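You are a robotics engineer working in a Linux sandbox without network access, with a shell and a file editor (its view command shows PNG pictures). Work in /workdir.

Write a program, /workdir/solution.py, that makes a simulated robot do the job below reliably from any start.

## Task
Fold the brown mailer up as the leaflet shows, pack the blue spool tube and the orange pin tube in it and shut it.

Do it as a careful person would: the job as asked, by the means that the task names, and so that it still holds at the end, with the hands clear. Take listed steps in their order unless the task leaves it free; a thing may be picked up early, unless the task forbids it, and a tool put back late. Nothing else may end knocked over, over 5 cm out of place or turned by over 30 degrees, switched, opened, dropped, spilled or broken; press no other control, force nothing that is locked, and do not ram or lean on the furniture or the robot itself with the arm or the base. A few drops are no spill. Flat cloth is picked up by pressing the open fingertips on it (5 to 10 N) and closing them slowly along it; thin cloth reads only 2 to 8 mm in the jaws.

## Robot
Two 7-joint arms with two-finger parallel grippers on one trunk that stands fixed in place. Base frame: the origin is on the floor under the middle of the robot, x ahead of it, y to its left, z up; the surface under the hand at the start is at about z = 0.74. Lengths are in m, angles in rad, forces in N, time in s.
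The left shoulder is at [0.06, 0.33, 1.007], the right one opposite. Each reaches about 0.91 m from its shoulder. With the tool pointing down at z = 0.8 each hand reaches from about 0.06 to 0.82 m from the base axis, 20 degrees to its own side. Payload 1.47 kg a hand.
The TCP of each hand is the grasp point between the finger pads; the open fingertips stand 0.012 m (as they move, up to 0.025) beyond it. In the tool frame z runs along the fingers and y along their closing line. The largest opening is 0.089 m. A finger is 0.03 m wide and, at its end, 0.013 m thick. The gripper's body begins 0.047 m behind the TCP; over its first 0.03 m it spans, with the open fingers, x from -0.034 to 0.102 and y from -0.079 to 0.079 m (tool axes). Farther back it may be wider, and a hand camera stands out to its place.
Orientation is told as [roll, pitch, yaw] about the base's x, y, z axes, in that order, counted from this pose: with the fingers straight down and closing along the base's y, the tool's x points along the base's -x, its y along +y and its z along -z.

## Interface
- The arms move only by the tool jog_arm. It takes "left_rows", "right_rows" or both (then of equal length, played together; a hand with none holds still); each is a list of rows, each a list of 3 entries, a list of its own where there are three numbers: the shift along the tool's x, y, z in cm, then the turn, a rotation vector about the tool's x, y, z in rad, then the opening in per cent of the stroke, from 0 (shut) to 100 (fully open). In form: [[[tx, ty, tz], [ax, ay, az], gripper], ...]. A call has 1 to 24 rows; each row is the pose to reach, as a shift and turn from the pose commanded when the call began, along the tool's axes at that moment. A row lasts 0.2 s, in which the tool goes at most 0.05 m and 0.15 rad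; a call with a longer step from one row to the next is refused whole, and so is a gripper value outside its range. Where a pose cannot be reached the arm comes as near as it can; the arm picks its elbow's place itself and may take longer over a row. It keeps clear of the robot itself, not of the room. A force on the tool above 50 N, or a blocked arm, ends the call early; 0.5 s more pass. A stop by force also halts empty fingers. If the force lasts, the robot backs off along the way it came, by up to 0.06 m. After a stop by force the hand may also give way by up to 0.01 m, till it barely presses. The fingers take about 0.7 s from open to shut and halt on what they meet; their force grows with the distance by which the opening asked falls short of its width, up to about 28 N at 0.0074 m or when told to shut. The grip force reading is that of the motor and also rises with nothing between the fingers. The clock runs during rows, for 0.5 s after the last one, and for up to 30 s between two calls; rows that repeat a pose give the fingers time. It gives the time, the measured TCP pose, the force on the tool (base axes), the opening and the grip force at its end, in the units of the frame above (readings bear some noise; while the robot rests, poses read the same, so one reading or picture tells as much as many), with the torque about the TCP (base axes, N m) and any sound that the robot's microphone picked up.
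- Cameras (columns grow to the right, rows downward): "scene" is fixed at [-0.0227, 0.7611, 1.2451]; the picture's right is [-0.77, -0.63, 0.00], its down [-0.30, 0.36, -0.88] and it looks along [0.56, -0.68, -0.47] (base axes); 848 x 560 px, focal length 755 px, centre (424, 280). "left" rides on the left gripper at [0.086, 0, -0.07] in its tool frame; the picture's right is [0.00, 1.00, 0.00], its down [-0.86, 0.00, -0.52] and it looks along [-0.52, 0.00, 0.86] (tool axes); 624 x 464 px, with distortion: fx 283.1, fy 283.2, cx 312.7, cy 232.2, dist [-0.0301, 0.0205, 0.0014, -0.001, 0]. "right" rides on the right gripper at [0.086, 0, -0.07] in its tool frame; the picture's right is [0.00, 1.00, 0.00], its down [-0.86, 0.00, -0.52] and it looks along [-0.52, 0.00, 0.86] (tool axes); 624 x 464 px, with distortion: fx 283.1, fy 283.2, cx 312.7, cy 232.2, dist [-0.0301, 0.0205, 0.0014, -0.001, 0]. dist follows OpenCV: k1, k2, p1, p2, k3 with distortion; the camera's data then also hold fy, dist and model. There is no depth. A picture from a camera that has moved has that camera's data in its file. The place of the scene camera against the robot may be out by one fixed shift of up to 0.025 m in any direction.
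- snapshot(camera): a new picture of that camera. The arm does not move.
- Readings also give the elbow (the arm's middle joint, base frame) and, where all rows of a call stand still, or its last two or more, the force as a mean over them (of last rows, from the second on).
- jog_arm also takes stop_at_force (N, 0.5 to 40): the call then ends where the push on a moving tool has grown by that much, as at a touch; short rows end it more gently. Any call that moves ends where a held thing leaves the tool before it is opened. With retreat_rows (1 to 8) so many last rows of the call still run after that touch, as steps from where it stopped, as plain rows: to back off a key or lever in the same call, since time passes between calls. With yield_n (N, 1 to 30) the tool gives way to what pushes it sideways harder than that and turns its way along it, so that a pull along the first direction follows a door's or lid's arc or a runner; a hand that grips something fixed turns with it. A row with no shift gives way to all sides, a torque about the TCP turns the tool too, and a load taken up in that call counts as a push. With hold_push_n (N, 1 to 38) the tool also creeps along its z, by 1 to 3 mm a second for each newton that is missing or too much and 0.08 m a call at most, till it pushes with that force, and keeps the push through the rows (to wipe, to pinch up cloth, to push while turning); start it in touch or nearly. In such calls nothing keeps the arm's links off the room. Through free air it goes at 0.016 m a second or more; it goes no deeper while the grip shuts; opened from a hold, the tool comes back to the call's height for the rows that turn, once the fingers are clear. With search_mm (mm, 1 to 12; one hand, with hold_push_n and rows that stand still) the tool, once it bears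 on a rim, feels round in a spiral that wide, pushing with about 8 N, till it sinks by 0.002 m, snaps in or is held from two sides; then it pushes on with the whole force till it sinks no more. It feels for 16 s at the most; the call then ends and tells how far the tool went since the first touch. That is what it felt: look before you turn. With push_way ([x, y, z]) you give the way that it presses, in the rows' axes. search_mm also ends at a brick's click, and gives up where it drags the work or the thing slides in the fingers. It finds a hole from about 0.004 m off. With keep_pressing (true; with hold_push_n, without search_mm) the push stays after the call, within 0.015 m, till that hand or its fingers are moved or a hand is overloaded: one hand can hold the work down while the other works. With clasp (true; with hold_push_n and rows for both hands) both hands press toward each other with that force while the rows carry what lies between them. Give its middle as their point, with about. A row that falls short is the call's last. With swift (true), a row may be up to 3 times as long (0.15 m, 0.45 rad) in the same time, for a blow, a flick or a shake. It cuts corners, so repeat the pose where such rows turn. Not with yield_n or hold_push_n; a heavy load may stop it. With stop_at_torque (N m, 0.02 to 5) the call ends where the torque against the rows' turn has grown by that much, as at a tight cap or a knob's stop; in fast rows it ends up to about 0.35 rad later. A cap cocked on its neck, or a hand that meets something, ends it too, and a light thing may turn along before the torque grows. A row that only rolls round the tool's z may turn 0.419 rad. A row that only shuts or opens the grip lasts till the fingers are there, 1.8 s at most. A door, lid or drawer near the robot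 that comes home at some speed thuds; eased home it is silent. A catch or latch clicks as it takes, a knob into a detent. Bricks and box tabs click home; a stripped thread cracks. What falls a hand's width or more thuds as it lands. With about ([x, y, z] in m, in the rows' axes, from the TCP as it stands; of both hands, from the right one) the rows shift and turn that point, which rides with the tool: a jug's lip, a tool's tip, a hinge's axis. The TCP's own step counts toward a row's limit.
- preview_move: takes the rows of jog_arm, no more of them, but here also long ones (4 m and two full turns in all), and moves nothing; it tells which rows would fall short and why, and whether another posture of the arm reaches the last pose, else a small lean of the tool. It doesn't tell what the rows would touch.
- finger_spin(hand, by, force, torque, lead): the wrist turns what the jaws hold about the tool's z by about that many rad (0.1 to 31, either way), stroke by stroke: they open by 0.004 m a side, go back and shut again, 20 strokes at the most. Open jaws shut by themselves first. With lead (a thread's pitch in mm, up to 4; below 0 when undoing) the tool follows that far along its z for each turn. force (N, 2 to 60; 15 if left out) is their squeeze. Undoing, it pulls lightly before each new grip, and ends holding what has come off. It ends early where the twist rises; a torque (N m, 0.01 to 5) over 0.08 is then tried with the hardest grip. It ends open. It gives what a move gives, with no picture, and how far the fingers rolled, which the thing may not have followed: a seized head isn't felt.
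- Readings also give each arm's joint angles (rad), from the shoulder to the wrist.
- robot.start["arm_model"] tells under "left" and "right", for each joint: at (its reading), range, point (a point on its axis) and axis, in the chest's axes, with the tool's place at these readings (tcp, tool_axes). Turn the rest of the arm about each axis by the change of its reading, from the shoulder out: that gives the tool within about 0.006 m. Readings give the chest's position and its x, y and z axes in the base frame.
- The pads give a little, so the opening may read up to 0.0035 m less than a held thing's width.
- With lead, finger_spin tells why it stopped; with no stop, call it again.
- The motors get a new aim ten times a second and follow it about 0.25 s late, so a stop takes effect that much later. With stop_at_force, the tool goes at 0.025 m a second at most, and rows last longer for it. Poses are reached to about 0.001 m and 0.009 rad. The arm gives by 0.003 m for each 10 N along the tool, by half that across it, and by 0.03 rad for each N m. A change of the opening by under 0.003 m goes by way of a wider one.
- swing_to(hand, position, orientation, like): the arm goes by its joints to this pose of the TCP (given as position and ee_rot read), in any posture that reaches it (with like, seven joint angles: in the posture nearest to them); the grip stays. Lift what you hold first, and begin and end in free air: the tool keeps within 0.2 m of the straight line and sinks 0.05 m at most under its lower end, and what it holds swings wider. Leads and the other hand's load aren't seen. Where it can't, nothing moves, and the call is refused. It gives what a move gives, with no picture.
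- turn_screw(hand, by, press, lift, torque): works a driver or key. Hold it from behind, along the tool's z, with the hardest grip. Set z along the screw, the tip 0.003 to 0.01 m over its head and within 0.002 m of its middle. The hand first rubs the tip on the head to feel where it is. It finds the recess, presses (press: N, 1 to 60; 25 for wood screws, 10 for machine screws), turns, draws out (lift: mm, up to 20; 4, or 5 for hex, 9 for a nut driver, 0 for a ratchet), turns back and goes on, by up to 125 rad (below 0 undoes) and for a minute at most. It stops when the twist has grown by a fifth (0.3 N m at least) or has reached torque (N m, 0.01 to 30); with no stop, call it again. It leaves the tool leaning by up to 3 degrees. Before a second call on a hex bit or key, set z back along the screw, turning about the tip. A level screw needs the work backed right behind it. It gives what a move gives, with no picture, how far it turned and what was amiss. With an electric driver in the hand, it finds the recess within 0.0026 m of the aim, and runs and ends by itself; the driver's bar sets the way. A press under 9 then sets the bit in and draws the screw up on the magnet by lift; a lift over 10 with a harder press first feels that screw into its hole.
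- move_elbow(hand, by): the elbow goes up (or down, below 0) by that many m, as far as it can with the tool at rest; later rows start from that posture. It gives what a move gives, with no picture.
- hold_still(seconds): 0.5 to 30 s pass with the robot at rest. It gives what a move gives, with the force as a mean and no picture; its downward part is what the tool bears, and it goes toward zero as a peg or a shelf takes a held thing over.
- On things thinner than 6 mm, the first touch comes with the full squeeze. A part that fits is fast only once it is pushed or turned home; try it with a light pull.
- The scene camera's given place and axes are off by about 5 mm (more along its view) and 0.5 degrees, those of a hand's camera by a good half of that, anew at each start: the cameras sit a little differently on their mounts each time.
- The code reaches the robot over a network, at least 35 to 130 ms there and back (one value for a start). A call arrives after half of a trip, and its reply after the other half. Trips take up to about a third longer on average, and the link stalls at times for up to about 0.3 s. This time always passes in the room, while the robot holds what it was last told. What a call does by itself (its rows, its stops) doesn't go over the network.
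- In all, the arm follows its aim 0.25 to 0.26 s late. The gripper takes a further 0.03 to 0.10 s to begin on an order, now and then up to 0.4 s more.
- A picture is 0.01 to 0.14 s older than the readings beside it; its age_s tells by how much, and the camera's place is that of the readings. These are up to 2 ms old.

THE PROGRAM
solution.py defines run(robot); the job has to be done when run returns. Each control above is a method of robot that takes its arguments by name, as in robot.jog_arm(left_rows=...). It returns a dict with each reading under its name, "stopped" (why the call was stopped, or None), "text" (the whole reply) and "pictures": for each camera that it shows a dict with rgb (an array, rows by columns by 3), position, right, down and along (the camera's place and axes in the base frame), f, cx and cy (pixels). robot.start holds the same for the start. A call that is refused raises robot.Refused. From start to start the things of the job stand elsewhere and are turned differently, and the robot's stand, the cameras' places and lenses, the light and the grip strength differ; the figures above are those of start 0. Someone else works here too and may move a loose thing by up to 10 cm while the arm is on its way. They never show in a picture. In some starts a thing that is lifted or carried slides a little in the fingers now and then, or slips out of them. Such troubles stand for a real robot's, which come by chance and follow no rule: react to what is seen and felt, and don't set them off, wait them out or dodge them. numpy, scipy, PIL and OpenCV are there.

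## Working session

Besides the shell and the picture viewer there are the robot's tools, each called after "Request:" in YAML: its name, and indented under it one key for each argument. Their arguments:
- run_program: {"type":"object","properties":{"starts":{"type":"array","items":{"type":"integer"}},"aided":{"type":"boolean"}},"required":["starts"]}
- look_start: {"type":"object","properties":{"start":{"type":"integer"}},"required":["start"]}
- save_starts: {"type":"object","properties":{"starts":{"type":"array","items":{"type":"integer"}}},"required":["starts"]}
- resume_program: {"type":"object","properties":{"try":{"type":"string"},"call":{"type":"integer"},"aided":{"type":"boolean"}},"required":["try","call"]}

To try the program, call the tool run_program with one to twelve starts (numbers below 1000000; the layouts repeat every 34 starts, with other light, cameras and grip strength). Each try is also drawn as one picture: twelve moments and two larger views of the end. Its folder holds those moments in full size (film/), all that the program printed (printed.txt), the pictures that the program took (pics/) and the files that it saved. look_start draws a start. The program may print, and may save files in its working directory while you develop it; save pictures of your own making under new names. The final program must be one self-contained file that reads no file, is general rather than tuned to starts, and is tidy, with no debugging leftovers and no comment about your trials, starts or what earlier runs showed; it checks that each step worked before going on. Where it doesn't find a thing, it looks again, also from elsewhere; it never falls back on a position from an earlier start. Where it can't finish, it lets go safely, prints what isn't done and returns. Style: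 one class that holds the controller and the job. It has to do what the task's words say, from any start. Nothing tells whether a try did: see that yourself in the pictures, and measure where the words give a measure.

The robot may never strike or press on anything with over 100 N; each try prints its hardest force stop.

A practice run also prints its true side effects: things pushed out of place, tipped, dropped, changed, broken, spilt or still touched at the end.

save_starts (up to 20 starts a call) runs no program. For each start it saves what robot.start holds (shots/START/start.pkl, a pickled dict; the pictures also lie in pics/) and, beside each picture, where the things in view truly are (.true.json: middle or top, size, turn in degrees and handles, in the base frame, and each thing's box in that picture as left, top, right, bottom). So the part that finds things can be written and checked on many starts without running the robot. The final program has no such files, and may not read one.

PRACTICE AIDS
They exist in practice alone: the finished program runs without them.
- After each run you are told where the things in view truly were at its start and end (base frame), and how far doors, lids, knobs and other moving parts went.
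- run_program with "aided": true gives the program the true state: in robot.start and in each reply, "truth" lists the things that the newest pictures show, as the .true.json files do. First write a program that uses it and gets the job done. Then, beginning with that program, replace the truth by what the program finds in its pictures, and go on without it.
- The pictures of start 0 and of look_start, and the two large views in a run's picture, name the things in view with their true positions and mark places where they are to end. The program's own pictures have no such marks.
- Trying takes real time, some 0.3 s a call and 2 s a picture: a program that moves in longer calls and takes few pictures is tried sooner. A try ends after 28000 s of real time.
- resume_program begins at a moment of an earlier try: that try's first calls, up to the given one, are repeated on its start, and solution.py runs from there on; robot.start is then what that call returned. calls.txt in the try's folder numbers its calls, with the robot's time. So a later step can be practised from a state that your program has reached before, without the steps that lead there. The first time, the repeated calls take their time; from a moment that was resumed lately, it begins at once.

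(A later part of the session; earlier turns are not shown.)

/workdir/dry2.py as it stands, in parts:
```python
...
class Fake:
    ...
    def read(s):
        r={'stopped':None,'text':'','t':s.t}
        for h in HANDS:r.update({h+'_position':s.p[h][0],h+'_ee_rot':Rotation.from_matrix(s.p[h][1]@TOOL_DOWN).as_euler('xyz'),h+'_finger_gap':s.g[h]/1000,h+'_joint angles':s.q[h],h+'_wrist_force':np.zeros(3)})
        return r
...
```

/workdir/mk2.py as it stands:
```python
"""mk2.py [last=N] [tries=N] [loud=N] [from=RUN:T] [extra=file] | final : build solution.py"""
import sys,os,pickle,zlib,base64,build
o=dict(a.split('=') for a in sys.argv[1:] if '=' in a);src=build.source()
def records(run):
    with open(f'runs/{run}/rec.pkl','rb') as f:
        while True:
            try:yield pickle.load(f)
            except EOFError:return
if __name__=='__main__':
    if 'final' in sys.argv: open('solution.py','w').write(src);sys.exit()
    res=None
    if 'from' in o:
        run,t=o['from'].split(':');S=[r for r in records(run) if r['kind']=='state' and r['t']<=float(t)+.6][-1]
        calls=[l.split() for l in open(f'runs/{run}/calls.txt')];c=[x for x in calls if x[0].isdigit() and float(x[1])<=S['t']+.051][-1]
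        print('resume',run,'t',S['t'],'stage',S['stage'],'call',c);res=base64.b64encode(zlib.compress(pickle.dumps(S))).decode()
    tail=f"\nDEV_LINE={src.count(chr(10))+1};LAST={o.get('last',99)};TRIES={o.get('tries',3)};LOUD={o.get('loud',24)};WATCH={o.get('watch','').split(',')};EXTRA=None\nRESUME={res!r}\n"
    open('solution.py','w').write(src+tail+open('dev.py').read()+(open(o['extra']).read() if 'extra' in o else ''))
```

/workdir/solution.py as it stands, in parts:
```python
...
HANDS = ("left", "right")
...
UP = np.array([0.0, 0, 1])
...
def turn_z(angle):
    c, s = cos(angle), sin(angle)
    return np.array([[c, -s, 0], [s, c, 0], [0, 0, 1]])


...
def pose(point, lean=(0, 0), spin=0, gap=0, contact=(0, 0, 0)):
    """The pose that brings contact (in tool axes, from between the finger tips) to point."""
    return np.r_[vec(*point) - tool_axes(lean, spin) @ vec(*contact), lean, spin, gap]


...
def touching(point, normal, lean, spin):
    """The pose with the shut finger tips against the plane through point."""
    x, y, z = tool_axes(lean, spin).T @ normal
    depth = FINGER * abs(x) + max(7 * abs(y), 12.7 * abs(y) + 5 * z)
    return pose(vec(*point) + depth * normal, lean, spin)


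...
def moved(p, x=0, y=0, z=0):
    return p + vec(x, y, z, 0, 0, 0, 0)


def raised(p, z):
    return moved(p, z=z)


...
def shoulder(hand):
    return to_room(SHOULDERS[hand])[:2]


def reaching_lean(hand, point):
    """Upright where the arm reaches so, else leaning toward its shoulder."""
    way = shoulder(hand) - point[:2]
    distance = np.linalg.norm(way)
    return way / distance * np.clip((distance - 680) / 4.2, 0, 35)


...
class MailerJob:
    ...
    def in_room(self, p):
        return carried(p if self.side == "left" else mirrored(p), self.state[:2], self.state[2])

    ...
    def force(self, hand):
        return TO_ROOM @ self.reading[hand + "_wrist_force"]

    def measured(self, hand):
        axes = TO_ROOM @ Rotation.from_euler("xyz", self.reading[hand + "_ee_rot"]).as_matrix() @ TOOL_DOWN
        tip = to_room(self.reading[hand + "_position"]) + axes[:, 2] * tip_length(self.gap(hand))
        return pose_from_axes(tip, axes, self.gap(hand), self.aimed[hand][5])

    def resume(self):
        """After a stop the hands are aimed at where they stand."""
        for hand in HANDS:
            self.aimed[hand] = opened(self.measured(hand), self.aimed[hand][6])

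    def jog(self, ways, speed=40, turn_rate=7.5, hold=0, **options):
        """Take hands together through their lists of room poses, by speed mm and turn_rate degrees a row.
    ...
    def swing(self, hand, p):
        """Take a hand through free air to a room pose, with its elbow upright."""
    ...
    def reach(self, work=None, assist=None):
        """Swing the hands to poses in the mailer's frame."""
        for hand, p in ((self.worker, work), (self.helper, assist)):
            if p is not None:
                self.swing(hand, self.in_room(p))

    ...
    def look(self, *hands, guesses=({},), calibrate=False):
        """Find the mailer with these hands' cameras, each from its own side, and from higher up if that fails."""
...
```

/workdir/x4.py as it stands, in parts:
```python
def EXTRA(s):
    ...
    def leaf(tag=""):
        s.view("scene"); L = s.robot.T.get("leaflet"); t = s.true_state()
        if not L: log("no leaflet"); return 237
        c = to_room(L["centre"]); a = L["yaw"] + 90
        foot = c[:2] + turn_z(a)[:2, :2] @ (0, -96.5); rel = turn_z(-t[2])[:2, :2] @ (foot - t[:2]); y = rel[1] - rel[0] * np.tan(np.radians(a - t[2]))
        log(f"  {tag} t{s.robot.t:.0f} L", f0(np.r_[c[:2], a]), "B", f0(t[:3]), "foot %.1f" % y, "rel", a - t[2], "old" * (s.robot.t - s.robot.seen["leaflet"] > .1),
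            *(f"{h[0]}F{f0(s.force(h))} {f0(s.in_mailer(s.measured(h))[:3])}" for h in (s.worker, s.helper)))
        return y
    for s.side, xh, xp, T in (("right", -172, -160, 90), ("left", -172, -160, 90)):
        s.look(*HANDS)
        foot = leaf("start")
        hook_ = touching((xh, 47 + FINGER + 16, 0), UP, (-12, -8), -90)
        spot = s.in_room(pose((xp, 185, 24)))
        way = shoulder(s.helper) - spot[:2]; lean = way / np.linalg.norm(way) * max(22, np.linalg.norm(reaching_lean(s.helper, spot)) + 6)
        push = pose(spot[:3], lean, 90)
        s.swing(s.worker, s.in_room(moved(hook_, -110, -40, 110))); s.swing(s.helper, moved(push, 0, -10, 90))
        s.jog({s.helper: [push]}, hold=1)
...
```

```bash
cd /workdir; for s in 0 14 22; do echo "== $s"; grep -v "tube\|edge\|File\|\^\|~~\|^    " runs/053_start$s/log.txt | sed 's/stopped in row.*(\(.*\) hand): the force on the tool passed.*/STOP \1/' | cut -c1-150 | head -50; done
```

```text
== 0
  survey 32 (-111.6 456.5 -8.6) err(0.4 -1.5 0.4) sh0.92
  track 41 (-105.2 458.1 -6.8) err(-0.2 -0.9 0.2) sh0.91
no leaflet
  down t54 L (-32 763 -5) B (-100 461 -5) foot 210.3 rel 0.0  rF(2 -4 5) (-172 78 3) lF(-1 2 -1) (-160 186 23)
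  sep 136.6 stops 0 t62 L (-32 763 -5) B (-99 462 -5) foot 209.2 rel 0.0  rF(1 2 5) (-172 73 4) lF(0 0 0) (-159 217 23)
  sep 170.2 stops 0 t70 L (-29 767 -2) B (-109 456 -9) foot 218.7 rel 7.0  rF(1 11 3) (-171 52 4) lF(-1 -9 9) (-164 229 25)
  sep 207.2 stops 0 t78 L (-31 769 2) B (-124 446 -15) foot 233.2 rel 17.0  rF(2 8 9) (-170 23 4) lF(1 -5 5) (-165 239 26)
  sep 255.8 stops 0 t87 L (-35 773 7) B (-145 439 -21) foot 251.0 rel 28.0  rF(2 2 9) (-170 -13 5) lF(2 -3 2) (-163 252 23)
  sep 298.1 stops 0 t95 L (-34 779 8) B (-146 442 -21) foot 253.4 rel 29.0  rF(2 1 7) (-172 -44 4) lF(0 -3 1) (-164 259 24)
  sep 337.4 stops 0 t103 L (-39 790 8) B (-139 453 -16) foot 244.4 rel 24.0  rF(-1 4 8) (-172 -74 3) lF(-1 -1 2) (-164 272 24)
  sep 377.0 stops 0 t112 L (-46 805 5) B (-71 495 5) foot 210.1 rel 0.0  rF(1 3 4) (-171 -105 4) lF(0 -1 2) (-164 281 24)
  sep 418.7 stops 0 t120 L (-47 813 6) B (-70 503 6) foot 209.4 rel 0.0  rF(1 2 3) (-172 -137 2) lF(1 -2 1) (-165 291 24)
  sep 460.2 stops 0 t128 L (-49 822 6) B (-69 512 6) foot 209.7 rel 0.0  rF(-1 -0 -0) (-173 -167 -4) lF(1 -0 2) (-165 302 24)
  sep 499.7 stops 0 t137 L (-50 831 6) B (-68 521 6) foot 209.9 rel 0.0  rF(1 -0 -0) (-172 -196 -16) lF(-0 0 1) (-166 311 24)
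  sep 539.1 stops 0 t145 L (-52 839 7) B (-66 529 7) foot 209.5 rel 0.0  rF(-1 0 0) (-172 -227 -27) lF(0 -1 1) (-165 321 24)
   149 ? lF(-0 -0 -1) g0.0 rF(0 1 1) g0.0 stopped in row 6 (right hand): the arm was blocked (forearm on something outside); the commanded pose is now
Traceback (most recent call last):
<run_path>.Setback: stopped in row 6 (right hand): the arm was blocked (forearm on something outside); the commanded pose is now the measured one

== end t=149 real=257
== 14
  survey 27 (28.8 491.9 2.2) err(1.8 -0.1 0.2) tilt1 sh0.93
  track 35 (28.9 491.8 2.2) err(1.9 -0.2 0.2) tilt1 sh0.91
no leaflet
   40 ? lF(-0 -0 0) g0.0 rF(-1 -0 -0) g0.0 stopped (right hand): the arm was blocked; the commanded pose is now the measured one the right forearm lea
Traceback (most recent call last):
<run_path>.Setback: stopped (right hand): the arm was blocked; the commanded pose is now the measured one

== end t=40 real=47
== 22
  survey 28 (-174.7 484.0 -26.9) err(-1.7 1.0 0.1) tilt1 sh0.93
  track 36 (-167.0 483.7 -24.8) err(-1.0 0.7 0.2) tilt1 sh0.93
  start t36 L (-45 782 -11) B (-165 483 -25) foot 226.6 rel 14.0 old rF(0 -0 -1) (-158 -9 141) lF(-0 -0 -1) (172 3 140)
   46 ? lF(0 0 -1) g0.0 rF(0 0 1) g0.0  right hand out of reach, approached as far as the arm can: row 3 (row 3: the arm would meet the other arm; sho
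Traceback (most recent call last):
<run_path>.Setback: out of reach

== end t=46 real=77
```

```bash
cd /workdir
python3 - <<'EOF'
s=open('x4.py').read()
head=s[:s.index('    for s.side')]
open('x5.py','w').write(head+'''    s.side = "left"
    for N, P, spot_y, T in ((16, 16, -75, 45), (26, 26, -20, 45), (36, 36, -20, 100)):
        s.look(*HANDS)
        leaf(f"start N{N}")
        hold = touching((5, spot_y, 3), UP, (12, 0), 0)
        spot = s.in_room(pose((0, 185, 26)))
        way = shoulder(s.worker) - spot[:2]; lean = way / np.linalg.norm(way) * max(20, np.linalg.norm(reaching_lean(s.worker, spot)) + 6)
        push = pose(spot[:3], lean, 70)
        s.swing(s.worker, moved(push, 0, -10, 90)); s.reach(assist=moved(hold, 40, 0, 100))
        s.jog({s.worker: [push], s.helper: [s.in_room(raised(hold, 10))]}, hold=1)
        t0 = last = s.robot.t; stops = 0; anchor = s.measured(s.helper)[:3]; line = s.measured(s.worker)[:3]; y = 0
        u = turn_z(s.state[2])[:, 1]; v = np.cross(UP, u)
        while s.robot.t < t0 + T:
            a, b = s.measured(s.helper)[:3], s.measured(s.worker)[:3]
            Fh, Fp = s.force(s.helper), s.force(s.worker)
            dh = np.r_[np.clip(0.6 * (anchor - a)[:2], -5, 5), np.clip(0.5 * (Fh[2] - N), -8, 4)]
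            step = np.clip(0.7 * (min(P, max(3, 1.1 * Fh[2])) + Fp @ u), -4, 10)
            dp = step * u + np.clip(0.5 * (26 - b[2]), -2, 2) * UP + np.clip(0.5 * (line - b) @ v, -2, 2) * v
            try: s.jog({s.helper: [moved(s.aimed[s.helper], *dh)], s.worker: [moved(s.aimed[s.worker], *dp)]}, speed=4, hold=2 if abs(step) > 2 or abs(dh[2]) > 2 else 8)
            except Setback as e: stops += 1
            if s.robot.t > last + 6:
                last = s.robot.t; y = leaf(f"stops {stops}")
                if y > 275: break
            if (b - line) @ u > 120: break
        s.resume(); s.jog({h: [s.aimed[h]] for h in HANDS}, hold=1)
        s.jog({s.helper: [raised(s.aimed[s.helper], 20), moved(s.aimed[s.helper], 50, 0, 130)], s.worker: [moved(s.aimed[s.worker], 0, -30, 30), moved(s.aimed[s.worker], -30, -40, 120)]})
        if leaf("end") > 270: break
''')
EOF
python3 mk2.py extra=x5.py loud=60 && python3 -c "import ast;ast.parse(open('/workdir/solution.py').read())"
```

```text
(no output)
```

Request:
run_program:
  starts: [0,14,22]
  aided: true

```text
start 0: the program ran to its end; ended at 296 s after 193 calls; force stops 59, the hardest at 50 N; side effects: sample box is still touched; sample box leaflet is still touched; picture: runs/054_start0/film.png
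truly, at the start (base frame, m): brown mailer middle [0.44, 0.126, 0.742], turned -102.0 degrees; blue spool tube middle [0.382, 0.394, 0.753], turned 134.0 degrees; brown mailer inside top [0.444, 0.125, 0.743], turned -102.0 degrees; orange pin tube middle [0.481, -0.125, 0.753], turned 177.0 degrees; brown mailer left inner wall middle [0.478, 0.305, 0.742], turned to 0.1 degrees (shut 90.0, open 0.0); brown mailer left wall top middle [0.471, 0.273, 0.742], turned to -0.2 degrees (shut 90.0, open 0.0); brown mailer right inner wall middle [0.403, -0.053, 0.742], turned to 0.1 degrees (shut 90.0, open 0.0); brown mailer left outer wall middle [0.464, 0.241, 0.742], turned to -0.4 degrees (shut 90.0, open 0.0); brown mailer right wall top middle [0.409, -0.022, 0.742], turned to 0.1 degrees (shut 90.0, open 0.0); brown mailer right back ear middle [0.496, 0.004, 0.742], turned to 0.8 degrees (shut 90.0, open 0.0); brown mailer right outer wall middle [0.416, 0.01, 0.741], turned to 0.4 degrees (shut 90.0, open 0.0); brown mailer left front ear middle [0.384, 0.247, 0.742], turned to -0.0 degrees (shut 90.0, open 0.0); brown mailer left back ear middle [0.54, 0.215, 0.742], turned to -0.0 degrees (shut 90.0, open 0.0); brown mailer right lid wing middle [0.577, -0.004, 0.742], turned to 0.5 degrees (shut 90.0, open 0.0); brown mailer right front ear middle [0.34, 0.037, 0.742], turned to 0.6 degrees (shut 90.0, open 0.0); brown mailer back wall middle [0.52, 0.109, 0.742], turned to -0.0 degrees (shut 90.0, open 0.0)
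truly, at the end (base frame, m): brown mailer middle [0.598, 0.077, 0.742], turned -90.0 degrees; blue spool tube middle [0.382, 0.394, 0.753], turned 134.0 degrees; brown mailer inside top [0.602, 0.077, 0.743], turned -90.0 degrees; orange pin tube middle [0.481, -0.133, 0.753], turned 171.0 degrees; brown mailer front wall middle [0.517, 0.077, 0.742], turned to 0.3 degrees (shut 90.0, open 0.0); brown mailer lid middle [0.758, 0.077, 0.743], turned to 0.6 degrees (shut 90.0, open 0.0); leaflet middle [0.904, 0.05, 0.873], turned -90.0 degrees; brown mailer back wall middle [0.679, 0.077, 0.742], turned to 0.3 degrees (shut 90.0, open 0.0); brown mailer left lid wing middle [0.758, 0.175, 0.743], turned to -0.0 degrees (shut 90.0, open 0.0); brown mailer right outer wall middle [0.598, -0.041, 0.742], turned to 0.1 degrees (shut 90.0, open 0.0); brown mailer right front ear middle [0.518, -0.031, 0.742], turned to 0.4 degrees (shut 90.0, open 0.0); brown mailer right lid wing middle [0.758, -0.022, 0.743], turned to 0.4 degrees (shut 90.0, open 0.0); brown mailer left outer wall middle [0.598, 0.195, 0.742], turned to -0.0 degrees (shut 90.0, open 0.0); brown mailer left front ear middle [0.518, 0.184, 0.742], turned to 0.3 degrees (shut 90.0, open 0.0); brown mailer right back ear middle [0.677, -0.031, 0.742], turned to 0.3 degrees (shut 90.0, open 0.0); brown mailer left back ear middle [0.677, 0.184, 0.742], turned to 0.2 degrees (shut 90.0, open 0.0)
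truly, parts that move: brown mailer left inner wall turns from 90 (shut) to 0 (open) degrees: 0.1 at the start, 0.1 to 0.3 on the way, 0.2 at the end; brown mailer left wall top turns from 90 (shut) to 0 (open) degrees: -0.2 at the start, -0.3 to 0.1 on the way, -0.1 at the end; brown mailer right inner wall turns from 90 (shut) to 0 (open) degrees: 0.1 at the start, 0 to 0.2 on the way, 0.2 at the end; brown mailer left outer wall turns from 90 (shut) to 0 (open) degrees: -0.4 at the start, -0.6 to 0.4 on the way, -0 at the end; brown mailer right wall top turns from 90 (shut) to 0 (open) degrees: 0.1 at the start, -0.1 to 0.1 on the way, -0.1 at the end; brown mailer right back ear turns from 90 (shut) to 0 (open) degrees: 0.8 at the start, 0.3 to 0.8 on the way, 0.3 at the end; brown mailer right outer wall turns from 90 (shut) to 0 (open) degrees: 0.4 at the start, -0.2 to 0.5 on the way, 0.1 at the end; brown mailer left front ear turns from 90 (shut) to 0 (open) degrees: -0 at the start, -0 to 0.9 on the way, 0.3 at the end
CRASH ^^^^^^^^^^^^^^^^^^
  File "solution.py", line 619, in jog
    raise Setback(self.reading["stopped"] or "out of reach")
<run_path>.Setback: stopped in row 2 (right hand): the force on the tool passed its limit at 50 N (the readings are from after the stop); the commanded pose is now the measured one

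start 14: the program ran to its end; ended at 284 s after 207 calls; force stops 2, the hardest at 50 N; side effects: none; picture: runs/054_start14/film.png
truly, at the start (base frame, m): brown mailer middle [0.492, -0.027, 0.742], turned -88.0 degrees; blue spool tube middle [0.482, 0.264, 0.753], turned 66.0 degrees; brown mailer inside top [0.496, -0.027, 0.744], turned -88.0 degrees; orange pin tube middle [0.416, -0.441, 0.753], turned 117.0 degrees; brown mailer left inner wall middle [0.485, 0.155, 0.742], turned to 0.1 degrees (shut 90.0, open 0.0); brown mailer left wall top middle [0.487, 0.123, 0.742], turned to 0.1 degrees (shut 90.0, open 0.0); brown mailer left front ear middle [0.409, 0.077, 0.742], turned to 1.2 degrees (shut 90.0, open 0.0); brown mailer left outer wall middle [0.488, 0.09, 0.742], turned to 0.8 degrees (shut 90.0, open 0.0); brown mailer left back ear middle [0.568, 0.083, 0.742], turned to 0.6 degrees (shut 90.0, open 0.0); brown mailer front wall middle [0.412, -0.031, 0.742], turned to -0.0 degrees (shut 90.0, open 0.0); brown mailer left lid wing middle [0.649, 0.077, 0.742], turned to 0.6 degrees (shut 90.0, open 0.0); brown mailer back wall middle [0.574, -0.024, 0.742], turned to -0.0 degrees (shut 90.0, open 0.0); brown mailer right front ear middle [0.417, -0.138, 0.743], turned to -0.0 degrees (shut 90.0, open 0.0); brown mailer right inner wall middle [0.5, -0.21, 0.744], turned to -0.0 degrees (shut 90.0, open 0.0); brown mailer right wall top middle [0.498, -0.178, 0.743], turned to -0.1 degrees (shut 90.0, open 0.0); brown mailer right outer wall middle [0.497, -0.145, 0.743], turned to -0.4 degrees (shut 90.0, open 0.0)
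truly, at the end (base frame, m): brown mailer middle [0.56, -0.034, 0.743], turned -88.0 degrees; blue spool tube middle [0.482, 0.264, 0.753], turned 66.0 degrees; brown mailer inside top [0.564, -0.033, 0.744], turned -88.0 degrees; orange pin tube middle [0.416, -0.441, 0.753], turned 117.0 degrees; brown mailer right front ear middle [0.486, -0.144, 0.744], turned to 0.2 degrees (shut 90.0, open 0.0); brown mailer front wall middle [0.48, -0.037, 0.743], turned to -0.2 degrees (shut 90.0, open 0.0); brown mailer right outer wall middle [0.565, -0.151, 0.744], turned to 0.0 degrees (shut 90.0, open 0.0); brown mailer left lid wing middle [0.717, 0.072, 0.742], turned to 0.9 degrees (shut 90.0, open 0.0); brown mailer lid middle [0.721, -0.027, 0.743], turned to 0.0 degrees (shut 90.0, open 0.0); brown mailer tuck flap middle [0.796, -0.024, 0.743], turned to 0.7 degrees (shut 90.0, open 0.0); brown mailer right wall top middle [0.567, -0.184, 0.745], turned to -0.0 degrees (shut 90.0, open 0.0); leaflet middle [0.872, -0.086, 0.873], turned -92.0 degrees; brown mailer right inner wall middle [0.568, -0.216, 0.745], turned to 0.0 degrees (shut 90.0, open 0.0); brown mailer back wall middle [0.642, -0.03, 0.743], turned to -0.3 degrees (shut 90.0, open 0.0); brown mailer left back ear middle [0.635, 0.077, 0.742], turned to 0.8 degrees (shut 90.0, open 0.0); brown mailer left front ear middle [0.476, 0.07, 0.742], turned to 1.1 degrees (shut 90.0, open 0.0)
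truly, parts that move: brown mailer left inner wall turns from 90 (shut) to 0 (open) degrees: 0.1 at the start, 0 to 0.1 on the way, 0 at the end; brown mailer left wall top turns from 90 (shut) to 0 (open) degrees: 0.1 at the start, 0.1 to 0.1 on the way, 0.1 at the end; brown mailer left front ear turns from 90 (shut) to 0 (open) degrees: 1.2 at the start, 1 to 1.2 on the way, 1.1 at the end; brown mailer left outer wall turns from 90 (shut) to 0 (open) degrees: 0.8 at the start, 0.5 to 1 on the way, 0.8 at the end; brown mailer left back ear turns from 90 (shut) to 0 (open) degrees: 0.6 at the start, 0.6 to 0.8 on the way, 0.8 at the end; brown mailer front wall turns from 90 (shut) to 0 (open) degrees: -0 at the start, -0.2 to 0.8 on the way, -0.2 at the end; brown mailer left lid wing turns from 90 (shut) to 0 (open) degrees: 0.6 at the start, 0.6 to 1 on the way, 0.9 at the end; brown mailer back wall turns from 90 (shut) to 0 (open) degrees: -0 at the start, -0.3 to 1.2 on the way, -0.3 at the end

start 22: the program ran to its end; ended at 47 s after 21 calls; force stops 0; side effects: none; picture: runs/054_start22/film.png
truly, at the start (base frame, m): brown mailer middle [0.474, 0.183, 0.742], turned -119.0 degrees; blue spool tube middle [0.413, 0.409, 0.753], turned -59.0 degrees; brown mailer inside top [0.477, 0.181, 0.744], turned -119.0 degrees; orange pin tube middle [0.483, -0.335, 0.753], turned -20.0 degrees; brown mailer right back ear middle [0.491, 0.051, 0.742], turned to 0.9 degrees (shut 90.0, open 0.0); brown mailer right lid wing middle [0.566, 0.019, 0.742], turned to 0.6 degrees (shut 90.0, open 0.0); brown mailer right inner wall middle [0.385, 0.023, 0.742], turned to 0.1 degrees (shut 90.0, open 0.0); brown mailer right wall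 top middle [0.4, 0.051, 0.742], turned to 0.1 degrees (shut 90.0, open 0.0); brown mailer right outer wall middle [0.416, 0.08, 0.742], turned to 0.7 degrees (shut 90.0, open 0.0); brown mailer back wall middle [0.545, 0.144, 0.742], turned to -0.0 degrees (shut 90.0, open 0.0); brown mailer lid middle [0.614, 0.105, 0.743], turned to 0.2 degrees (shut 90.0, open 0.0); brown mailer right front ear middle [0.352, 0.128, 0.742], turned to 0.8 degrees (shut 90.0, open 0.0); brown mailer tuck flap middle [0.68, 0.069, 0.744], turned to 1.7 degrees (shut 90.0, open 0.0); brown mailer front wall middle [0.403, 0.222, 0.742], turned to -0.0 degrees (shut 90.0, open 0.0); leaflet middle [0.782, 0.045, 0.873], turned -101.0 degrees; brown mailer left front ear middle [0.456, 0.316, 0.743], turned to -0.0 degrees (shut 90.0, open 0.0)
truly, at the end (base frame, m): brown mailer middle [0.482, 0.153, 0.742], turned -112.0 degrees; blue spool tube middle [0.413, 0.409, 0.753], turned -59.0 degrees; brown mailer inside top [0.486, 0.151, 0.744], turned -112.0 degrees; brown mailer lid middle [0.631, 0.094, 0.743], turned to 0.6 degrees (shut 90.0, open 0.0); brown mailer front wall middle [0.407, 0.182, 0.742], turned to 0.2 degrees (shut 90.0, open 0.0); brown mailer right front ear middle [0.369, 0.082, 0.742], turned to 0.7 degrees (shut 90.0, open 0.0); brown mailer tuck flap middle [0.702, 0.066, 0.745], turned to 2.3 degrees (shut 90.0, open 0.0); leaflet middle [0.782, 0.048, 0.873], turned -102.0 degrees; brown mailer back wall middle [0.558, 0.123, 0.742], turned to 0.0 degrees (shut 90.0, open 0.0); brown mailer left lid wing middle [0.668, 0.185, 0.743], turned to -0.0 degrees (shut 90.0, open 0.0); brown mailer right outer wall middle [0.439, 0.043, 0.741], turned to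 0.5 degrees (shut 90.0, open 0.0); brown mailer right lid wing middle [0.595, 0.002, 0.742], turned to 0.9 degrees (shut 90.0, open 0.0); brown mailer right wall top middle [0.427, 0.012, 0.741], turned to 0.1 degrees (shut 90.0, open 0.0); brown mailer left back ear middle [0.596, 0.223, 0.743], turned to -0.0 degrees (shut 90.0, open 0.0); brown mailer right back ear middle [0.517, 0.023, 0.742], turned to 0.9 degrees (shut 90.0, open 0.0); brown mailer left front ear middle [0.448, 0.282, 0.743], turned to -0.0 degrees (shut 90.0, open 0.0)
truly, parts that move: brown mailer right back ear turns from 90 (shut) to 0 (open) degrees: 0.9 at the start, 0.9 to 1.1 on the way, 0.9 at the end; brown mailer right lid wing turns from 90 (shut) to 0 (open) degrees: 0.6 at the start, 0.6 to 1 on the way, 0.9 at the end; brown mailer right inner wall turns from 90 (shut) to 0 (open) degrees: 0.1 at the start, 0 to 0.1 on the way, 0.1 at the end; brown mailer right wall top turns from 90 (shut) to 0 (open) degrees: 0.1 at the start, 0 to 0.1 on the way, 0.1 at the end; brown mailer right outer wall turns from 90 (shut) to 0 (open) degrees: 0.7 at the start, 0.5 to 0.9 on the way, 0.5 at the end; brown mailer back wall turns from 90 (shut) to 0 (open) degrees: -0 at the start, -0.1 to -0 on the way, 0 at the end; brown mailer lid turns from 90 (shut) to 0 (open) degrees: 0.2 at the start, 0.1 to 0.6 on the way, 0.6 at the end; brown mailer right front ear turns from 90 (shut) to 0 (open) degrees: 0.8 at the start, 0.7 to 1 on the way, 0.7 at the end
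CRASH   self.swing(hand, self.in_room(p))
    ~~~~~~~~~~^^^^^^^^^^^^^^^^^^^^^^^
  File "solution.py", line 632, in swing
    self.jog({hand: [p]})
    ~~~~~~~~^^^^^^^^^^^^^
  File "solution.py", line 619, in jog
    raise Setback(self.reading["stopped"] or "out of reach")
<run_path>.Setback: out of reach
```

```bash
cd /workdir; for s in 0 14 22; do echo "== $s"; grep -v "tube\|edge\|File\|\^\|~~\|^    \|passed its limit\|track" runs/054_start$s/log.txt | cut -c1-130 | head -40; done
```

```text
== 0
  survey 32 (-112.1 456.7 -8.7) err(-0.1 -1.3 0.3) sh0.92
no leaflet
  stops 0 t58 L (-32 770 -5) B (-103 470 -6) foot 208.6 rel 1.0  lF(1 1 -0) (0 207 26) rF(10 -5 31) (3 -72 6)
  stops 1 t65 L (-26 780 -7) B (-103 481 -7) foot 209.7 rel 0.0  lF(-3 -8 6) (2 235 28) rF(1 6 9) (4 -71 6)
  stops 1 t72 L (-23 788 -8) B (-101 482 -9) foot 217.4 rel 1.0  lF(-3 -10 11) (1 244 29) rF(1 9 1) (6 -70 6)
  stops 5 t79 L (-28 789 -7) B (-101 487 -9) foot 212.3 rel 2.0  lF(0 -0 0) (-1 243 30) rF(1 -0 2) (4 -68 7)
  stops 7 t86 L (-31 808 -7) B (-102 507 -9) foot 211.0 rel 2.0  lF(0 -2 1) (-0 259 26) rF(1 -1 4) (5 -75 4)
  stops 7 t93 L (-25 837 -9) B (-100 539 -9) foot 209.6 rel 0.0  lF(-0 -2 2) (0 291 27) rF(6 -1 15) (5 -75 4)
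  end t100 L (-20 855 -11) B (-103 560 -11) foot 208.9 rel 0.0  lF(-1 -0 0) (-25 268 146) rF(0 -0 -1) (55 -70 125)
  start N26 t108 L (-20 855 -11) B (-103 560 -11) foot 208.9 rel 0.0 old lF(0 0 -1) (-149 -110 140) rF(-1 -0 1) (180 -87 140)
  REFUSED swing_to ? it found no way there; nothing moved
  stops 1 t131 L (-9 862 -12) B (-100 568 -12) foot 210.0 rel 0.0  lF(0 -0 0) (-0 195 26) rF(-0 -0 14) (4 -16 6)
  stops 2 t138 L (-8 869 -10) B (-87 572 -10) foot 209.7 rel 0.0  lF(-2 -3 3) (0 228 28) rF(0 0 3) (7 -22 6)
  stops 4 t146 L (-27 886 -5) B (-81 583 -5) foot 210.1 rel 0.0  lF(0 0 0) (2 236 26) rF(3 -2 21) (4 -15 6)
  stops 6 t152 L (-49 903 0) B (-76 598 0) foot 208.5 rel 0.0  lF(-0 1 -0) (1 251 28) rF(3 -2 20) (3 -16 6)
  stops 10 t158 L (-51 904 0) B (-78 598 0) foot 209.5 rel 0.0  lF(0 -3 1) (2 257 31) rF(-0 0 1) (5 -18 7)
  stops 14 t165 L (-51 904 0) B (-78 598 0) foot 209.5 rel 0.0  lF(-0 -2 2) (1 258 35) rF(0 2 2) (3 -17 7)
  end t173 L (-52 904 0) B (-78 598 0) foot 209.5 rel 0.0  lF(0 0 0) (-22 216 156) rF(0 -0 0) (53 -9 137)
  start N36 t182 L (-52 904 0) B (-79 598 0) foot 209.5 rel 0.0 old lF(1 0 0) (-187 -7 140) rF(0 -0 1) (137 -69 140)
  stops 1 t200 L (-51 904 0) B (-78 598 0) foot 209.5 rel 0.0  lF(-0 0 -0) (1 197 26) rF(-0 0 6) (4 -16 6)
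  stops 4 t207 L (-50 904 0) B (-77 598 0) foot 209.5 rel 0.0  lF(-0 -2 1) (2 215 30) rF(0 -0 0) (5 -18 7)
  stops 6 t214 L (-50 904 0) B (-76 598 0) foot 209.5 rel 0.0  lF(-0 -4 5) (2 216 31) rF(-0 0 2) (5 -16 6)
  stops 8 t221 L (-50 904 0) B (-77 598 0) foot 209.5 rel 0.0  lF(-1 -4 4) (2 216 31) rF(1 0 3) (5 -17 7)
  stops 10 t227 L (-50 904 0) B (-77 598 0) foot 209.5 rel 0.0  lF(-0 -2 3) (1 215 30) rF(-0 -0 1) (6 -16 7)
  stops 13 t234 L (-51 904 0) B (-77 598 0) foot 209.5 rel 0.0  lF(0 -2 5) (1 216 32) rF(3 -2 14) (4 -16 6)
  stops 16 t241 L (-51 904 0) B (-77 598 0) foot 209.5 rel 0.0  lF(-0 -6 6) (1 216 31) rF(2 -2 10) (5 -19 7)
  stops 17 t247 L (-51 904 0) B (-78 598 0) foot 209.5 rel 0.0  lF(0 -4 5) (1 215 29) rF(0 -3 15) (4 -15 6)
  stops 19 t254 L (-52 904 0) B (-78 598 0) foot 209.5 rel 0.0  lF(-5 -25 11) (1 215 29) rF(2 -3 13) (5 -17 6)
  stops 21 t261 L (-51 904 0) B (-77 598 0) foot 209.5 rel 0.0  lF(-2 -5 5) (2 214 28) rF(11 -11 33) (4 -18 7)
  stops 25 t269 L (-50 904 0) B (-77 598 0) foot 209.5 rel 0.0  lF(-2 -3 4) (3 214 30) rF(-0 -0 1) (6 -18 7)
  stops 29 t276 L (-50 904 0) B (-77 598 0) foot 209.5 rel 0.0  lF(0 -1 1) (2 215 33) rF(0 0 -0) (6 -18 7)
  stops 31 t282 L (-50 904 0) B (-77 598 0) foot 209.5 rel 0.0  lF(0 -7 4) (2 217 34) rF(-1 0 2) (4 -15 7)
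  stops 33 t289 L (-51 904 0) B (-77 598 0) foot 209.5 rel 0.0  lF(-2 -8 6) (2 218 36) rF(0 -0 2) (6 -17 7)
Traceback (most recent call last):

== end t=296 real=516
== 14
  survey 27 (28.8 491.9 2.2) err(1.8 -0.1 0.2) tilt1 sh0.93
no leaflet
  stops 0 t52 L (72 827 3) B (27 493 2) foot 234.7 rel 1.0  lF(-0 -1 -0) (-1 217 26) rF(1 -3 15) (5 -75 6)
  stops 0 t60 L (75 834 2) B (28 500 2) foot 235.7 rel 0.0  lF(0 -14 3) (2 243 26) rF(2 8 14) (7 -73 6)
  stops 0 t67 L (75 835 2) B (28 501 2) foot 235.7 rel 0.0  lF(3 -15 3) (2 244 26) rF(1 8 17) (5 -76 6)
  stops 0 t74 L (74 837 2) B (27 504 2) foot 234.7 rel 0.0  lF(3 -15 3) (-0 246 26) rF(-1 7 15) (5 -76 6)
  stops 0 t81 L (73 838 2) B (27 505 2) foot 234.7 rel 0.0  lF(2 -16 3) (-1 248 26) rF(-1 6 18) (6 -76 6)
  stops 0 t89 L (73 839 2) B (27 507 2) foot 233.7 rel 0.0  lF(0 -15 4) (-1 249 26) rF(-1 8 16) (6 -75 6)
  end t94 L (72 831 2) B (29 498 3) foot 234.8 rel -1.0  lF(-0 -0 0) (-37 217 147) rF(0 -0 -0) (58 -84 124)
  start N26 t102 L (72 831 2) B (29 498 3) foot 234.8 rel -1.0 old lF(0 -1 -1) (-167 -3 140) rF(-0 -0 -0) (163 -8 140)
  stops 0 t118 L (73 831 2) B (29 499 3) foot 233.8 rel -1.0  lF(0 0 0) (0 206 27) rF(5 -7 24) (5 -19 5)
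  stops 0 t125 L (76 835 1) B (28 504 3) foot 233.8 rel -2.0  lF(-2 -13 4) (2 240 26) rF(1 4 22) (4 -15 6)
  stops 0 t131 L (77 839 1) B (29 508 2) foot 233.6 rel -1.0  lF(3 -23 6) (4 244 26) rF(-1 13 25) (5 -18 6)
  stops 0 t139 L (74 843 1) B (28 511 3) foot 234.8 rel -2.0  lF(3 -25 8) (0 248 26) rF(-1 14 25) (5 -20 5)
  stops 0 t146 L (73 845 1) B (28 513 3) foot 234.8 rel -2.0  lF(3 -25 7) (-1 251 26) rF(-1 14 25) (5 -21 6)
  stops 0 t153 L (73 847 0) B (28 515 3) foot 235.8 rel -3.0  lF(2 -25 6) (-1 253 26) rF(-1 14 27) (5 -21 6)
  end t161 L (74 843 0) B (30 511 3) foot 235.8 rel -3.0  lF(1 -1 1) (-39 226 144) rF(-0 0 0) (56 -34 114)
  start N36 t169 L (74 843 0) B (30 511 3) foot 235.8 rel -3.0 old lF(1 0 -0) (-166 -11 140) rF(-0 0 -1) (164 -14 140)
  stops 0 t185 L (76 844 0) B (28 513 3) foot 234.8 rel -3.0  lF(-1 -0 0) (0 209 26) rF(5 -7 32) (4 -17 5)
  stops 0 t192 L (79 846 -1) B (29 516 2) foot 234.6 rel -3.0  lF(-3 -22 6) (3 239 25) rF(-0 9 30) (4 -14 6)
  stops 2 t198 L (86 851 -1) B (31 543 2) foot 212.7 rel -3.0  lF(-3 -14 4) (3 246 26) rF(1 6 23) (4 -12 6)
   204 ? lF(-1 -2 2) g0.0 rF(-1 -0 5) g0.0 stopped in row 4 (right hand): the arm was blocked; the commanded pose is now the measu
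  stops 3 t204 L (89 858 -2) B (30 551 1) foot 212.7 rel -3.0  lF(-1 -2 2) (5 252 25) rF(-1 -0 5) (3 -12 8)
  stops 3 t211 L (91 864 -2) B (30 557 1) foot 212.7 rel -3.0  lF(1 -29 9) (7 260 27) rF(-1 16 31) (4 -11 7)
   216 ? lF(-1 -2 1) g0.0 rF(0 -2 5) g0.0 stopped in row 9 (right hand): the arm was blocked; the commanded pose is now the measur
  stops 4 t218 L (91 870 -3) B (30 562 1) foot 214.8 rel -4.0  lF(2 -2 4) (5 265 28) rF(1 -3 15) (4 -17 7)
   219 ? lF(2 -3 4) g0.0 rF(2 -2 18) g0.0  left hand out of reach, approached as far as the arm can: row 1 (row 1: the arm is stre
   220 ? lF(2 -5 4) g0.0 rF(3 -4 28) g0.0  left hand out of reach, approached as far as the arm can: row 2 (row 2: the arm is stre
   221 ? lF(3 -6 4) g0.0 rF(3 -4 31) g0.0  left hand out of reach, approached as far as the arm can: row 2 (row 2: the arm is stre
   222 ? lF(4 -8 4) g0.0 rF(3 -2 31) g0.0  left hand out of reach, approached as far as the arm can: row 2 (row 2: the arm is stre
   223 ? lF(5 -10 5) g0.0 rF(1 0 33) g0.0  left hand out of reach, approached as far as the arm can: row 2 (row 2: the arm is stre
   224 ? lF(5 -12 5) g0.0 rF(1 4 33) g0.0  left hand out of reach, approached as far as the arm can: row 2 (row 2: the arm is stre
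   225 ? lF(7 -14 7) g0.0 rF(-1 7 32) g0.0  left hand out of reach, approached as far as the arm can: row 2 (row 2: the arm is str
  stops 11 t225 L (88 871 -2) B (29 563 1) foot 213.7 rel -3.0  lF(7 -14 7) (2 268 28) rF(-1 7 32) (4 -16 6)
   226 ? lF(6 -17 8) g0.0 rF(-2 9 34) g0.0  left hand out of reach, approached as far as the arm can: row 2 (row 2: the arm is str
   227 ? lF(6 -19 9) g0.0 rF(-2 12 32) g0.0  left hand out of reach, approached as far as the arm can: row 2 (row 2: the arm is st
   228 ? lF(6 -22 9) g0.0 rF(-3 14 32) g0.0  left hand out of reach, approached as far as the arm can: row 2 (row 2: the arm is st
   229 ? lF(7 -24 9) g0.0 rF(-3 16 35) g0.0  left hand out of reach, approached as far as the arm can: row 2 (row 2: the arm is st
   230 ? lF(7 -25 10) g0.0 rF(-4 17 34) g0.0  left hand out of reach, approached as far as the arm can: row 1 (row 1: the arm is s
   230 ? lF(6 -26 10) g0.0 rF(-4 18 35) g0.0  left hand out of reach, approached as far as the arm can: row 1 (row 1: the arm is s
== 22
  survey 28 (-174.5 484.4 -26.9) err(-1.5 1.4 0.1) tilt1 sh0.92
  start N16 t36 L (-45 782 -11) B (-165 483 -25) foot 226.6 rel 14.0 old lF(0 0 -0) (-172 3 140) rF(0 -0 -1) (158 -9 140)
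  REFUSED swing_to ? it found no way there; nothing moved
   47 ? lF(-1 -0 -0) g0.0 rF(0 -0 -0) g0.0  right hand out of reach, approached as far as the arm can: row 22 (row 22: joint 1, 7 
Traceback (most recent call last):
Refused: it found no way there; nothing moved

During handling of the above exception, another exception occurred:

Traceback (most recent call last):
<run_path>.Setback: out of reach

== end t=47 real=61
```

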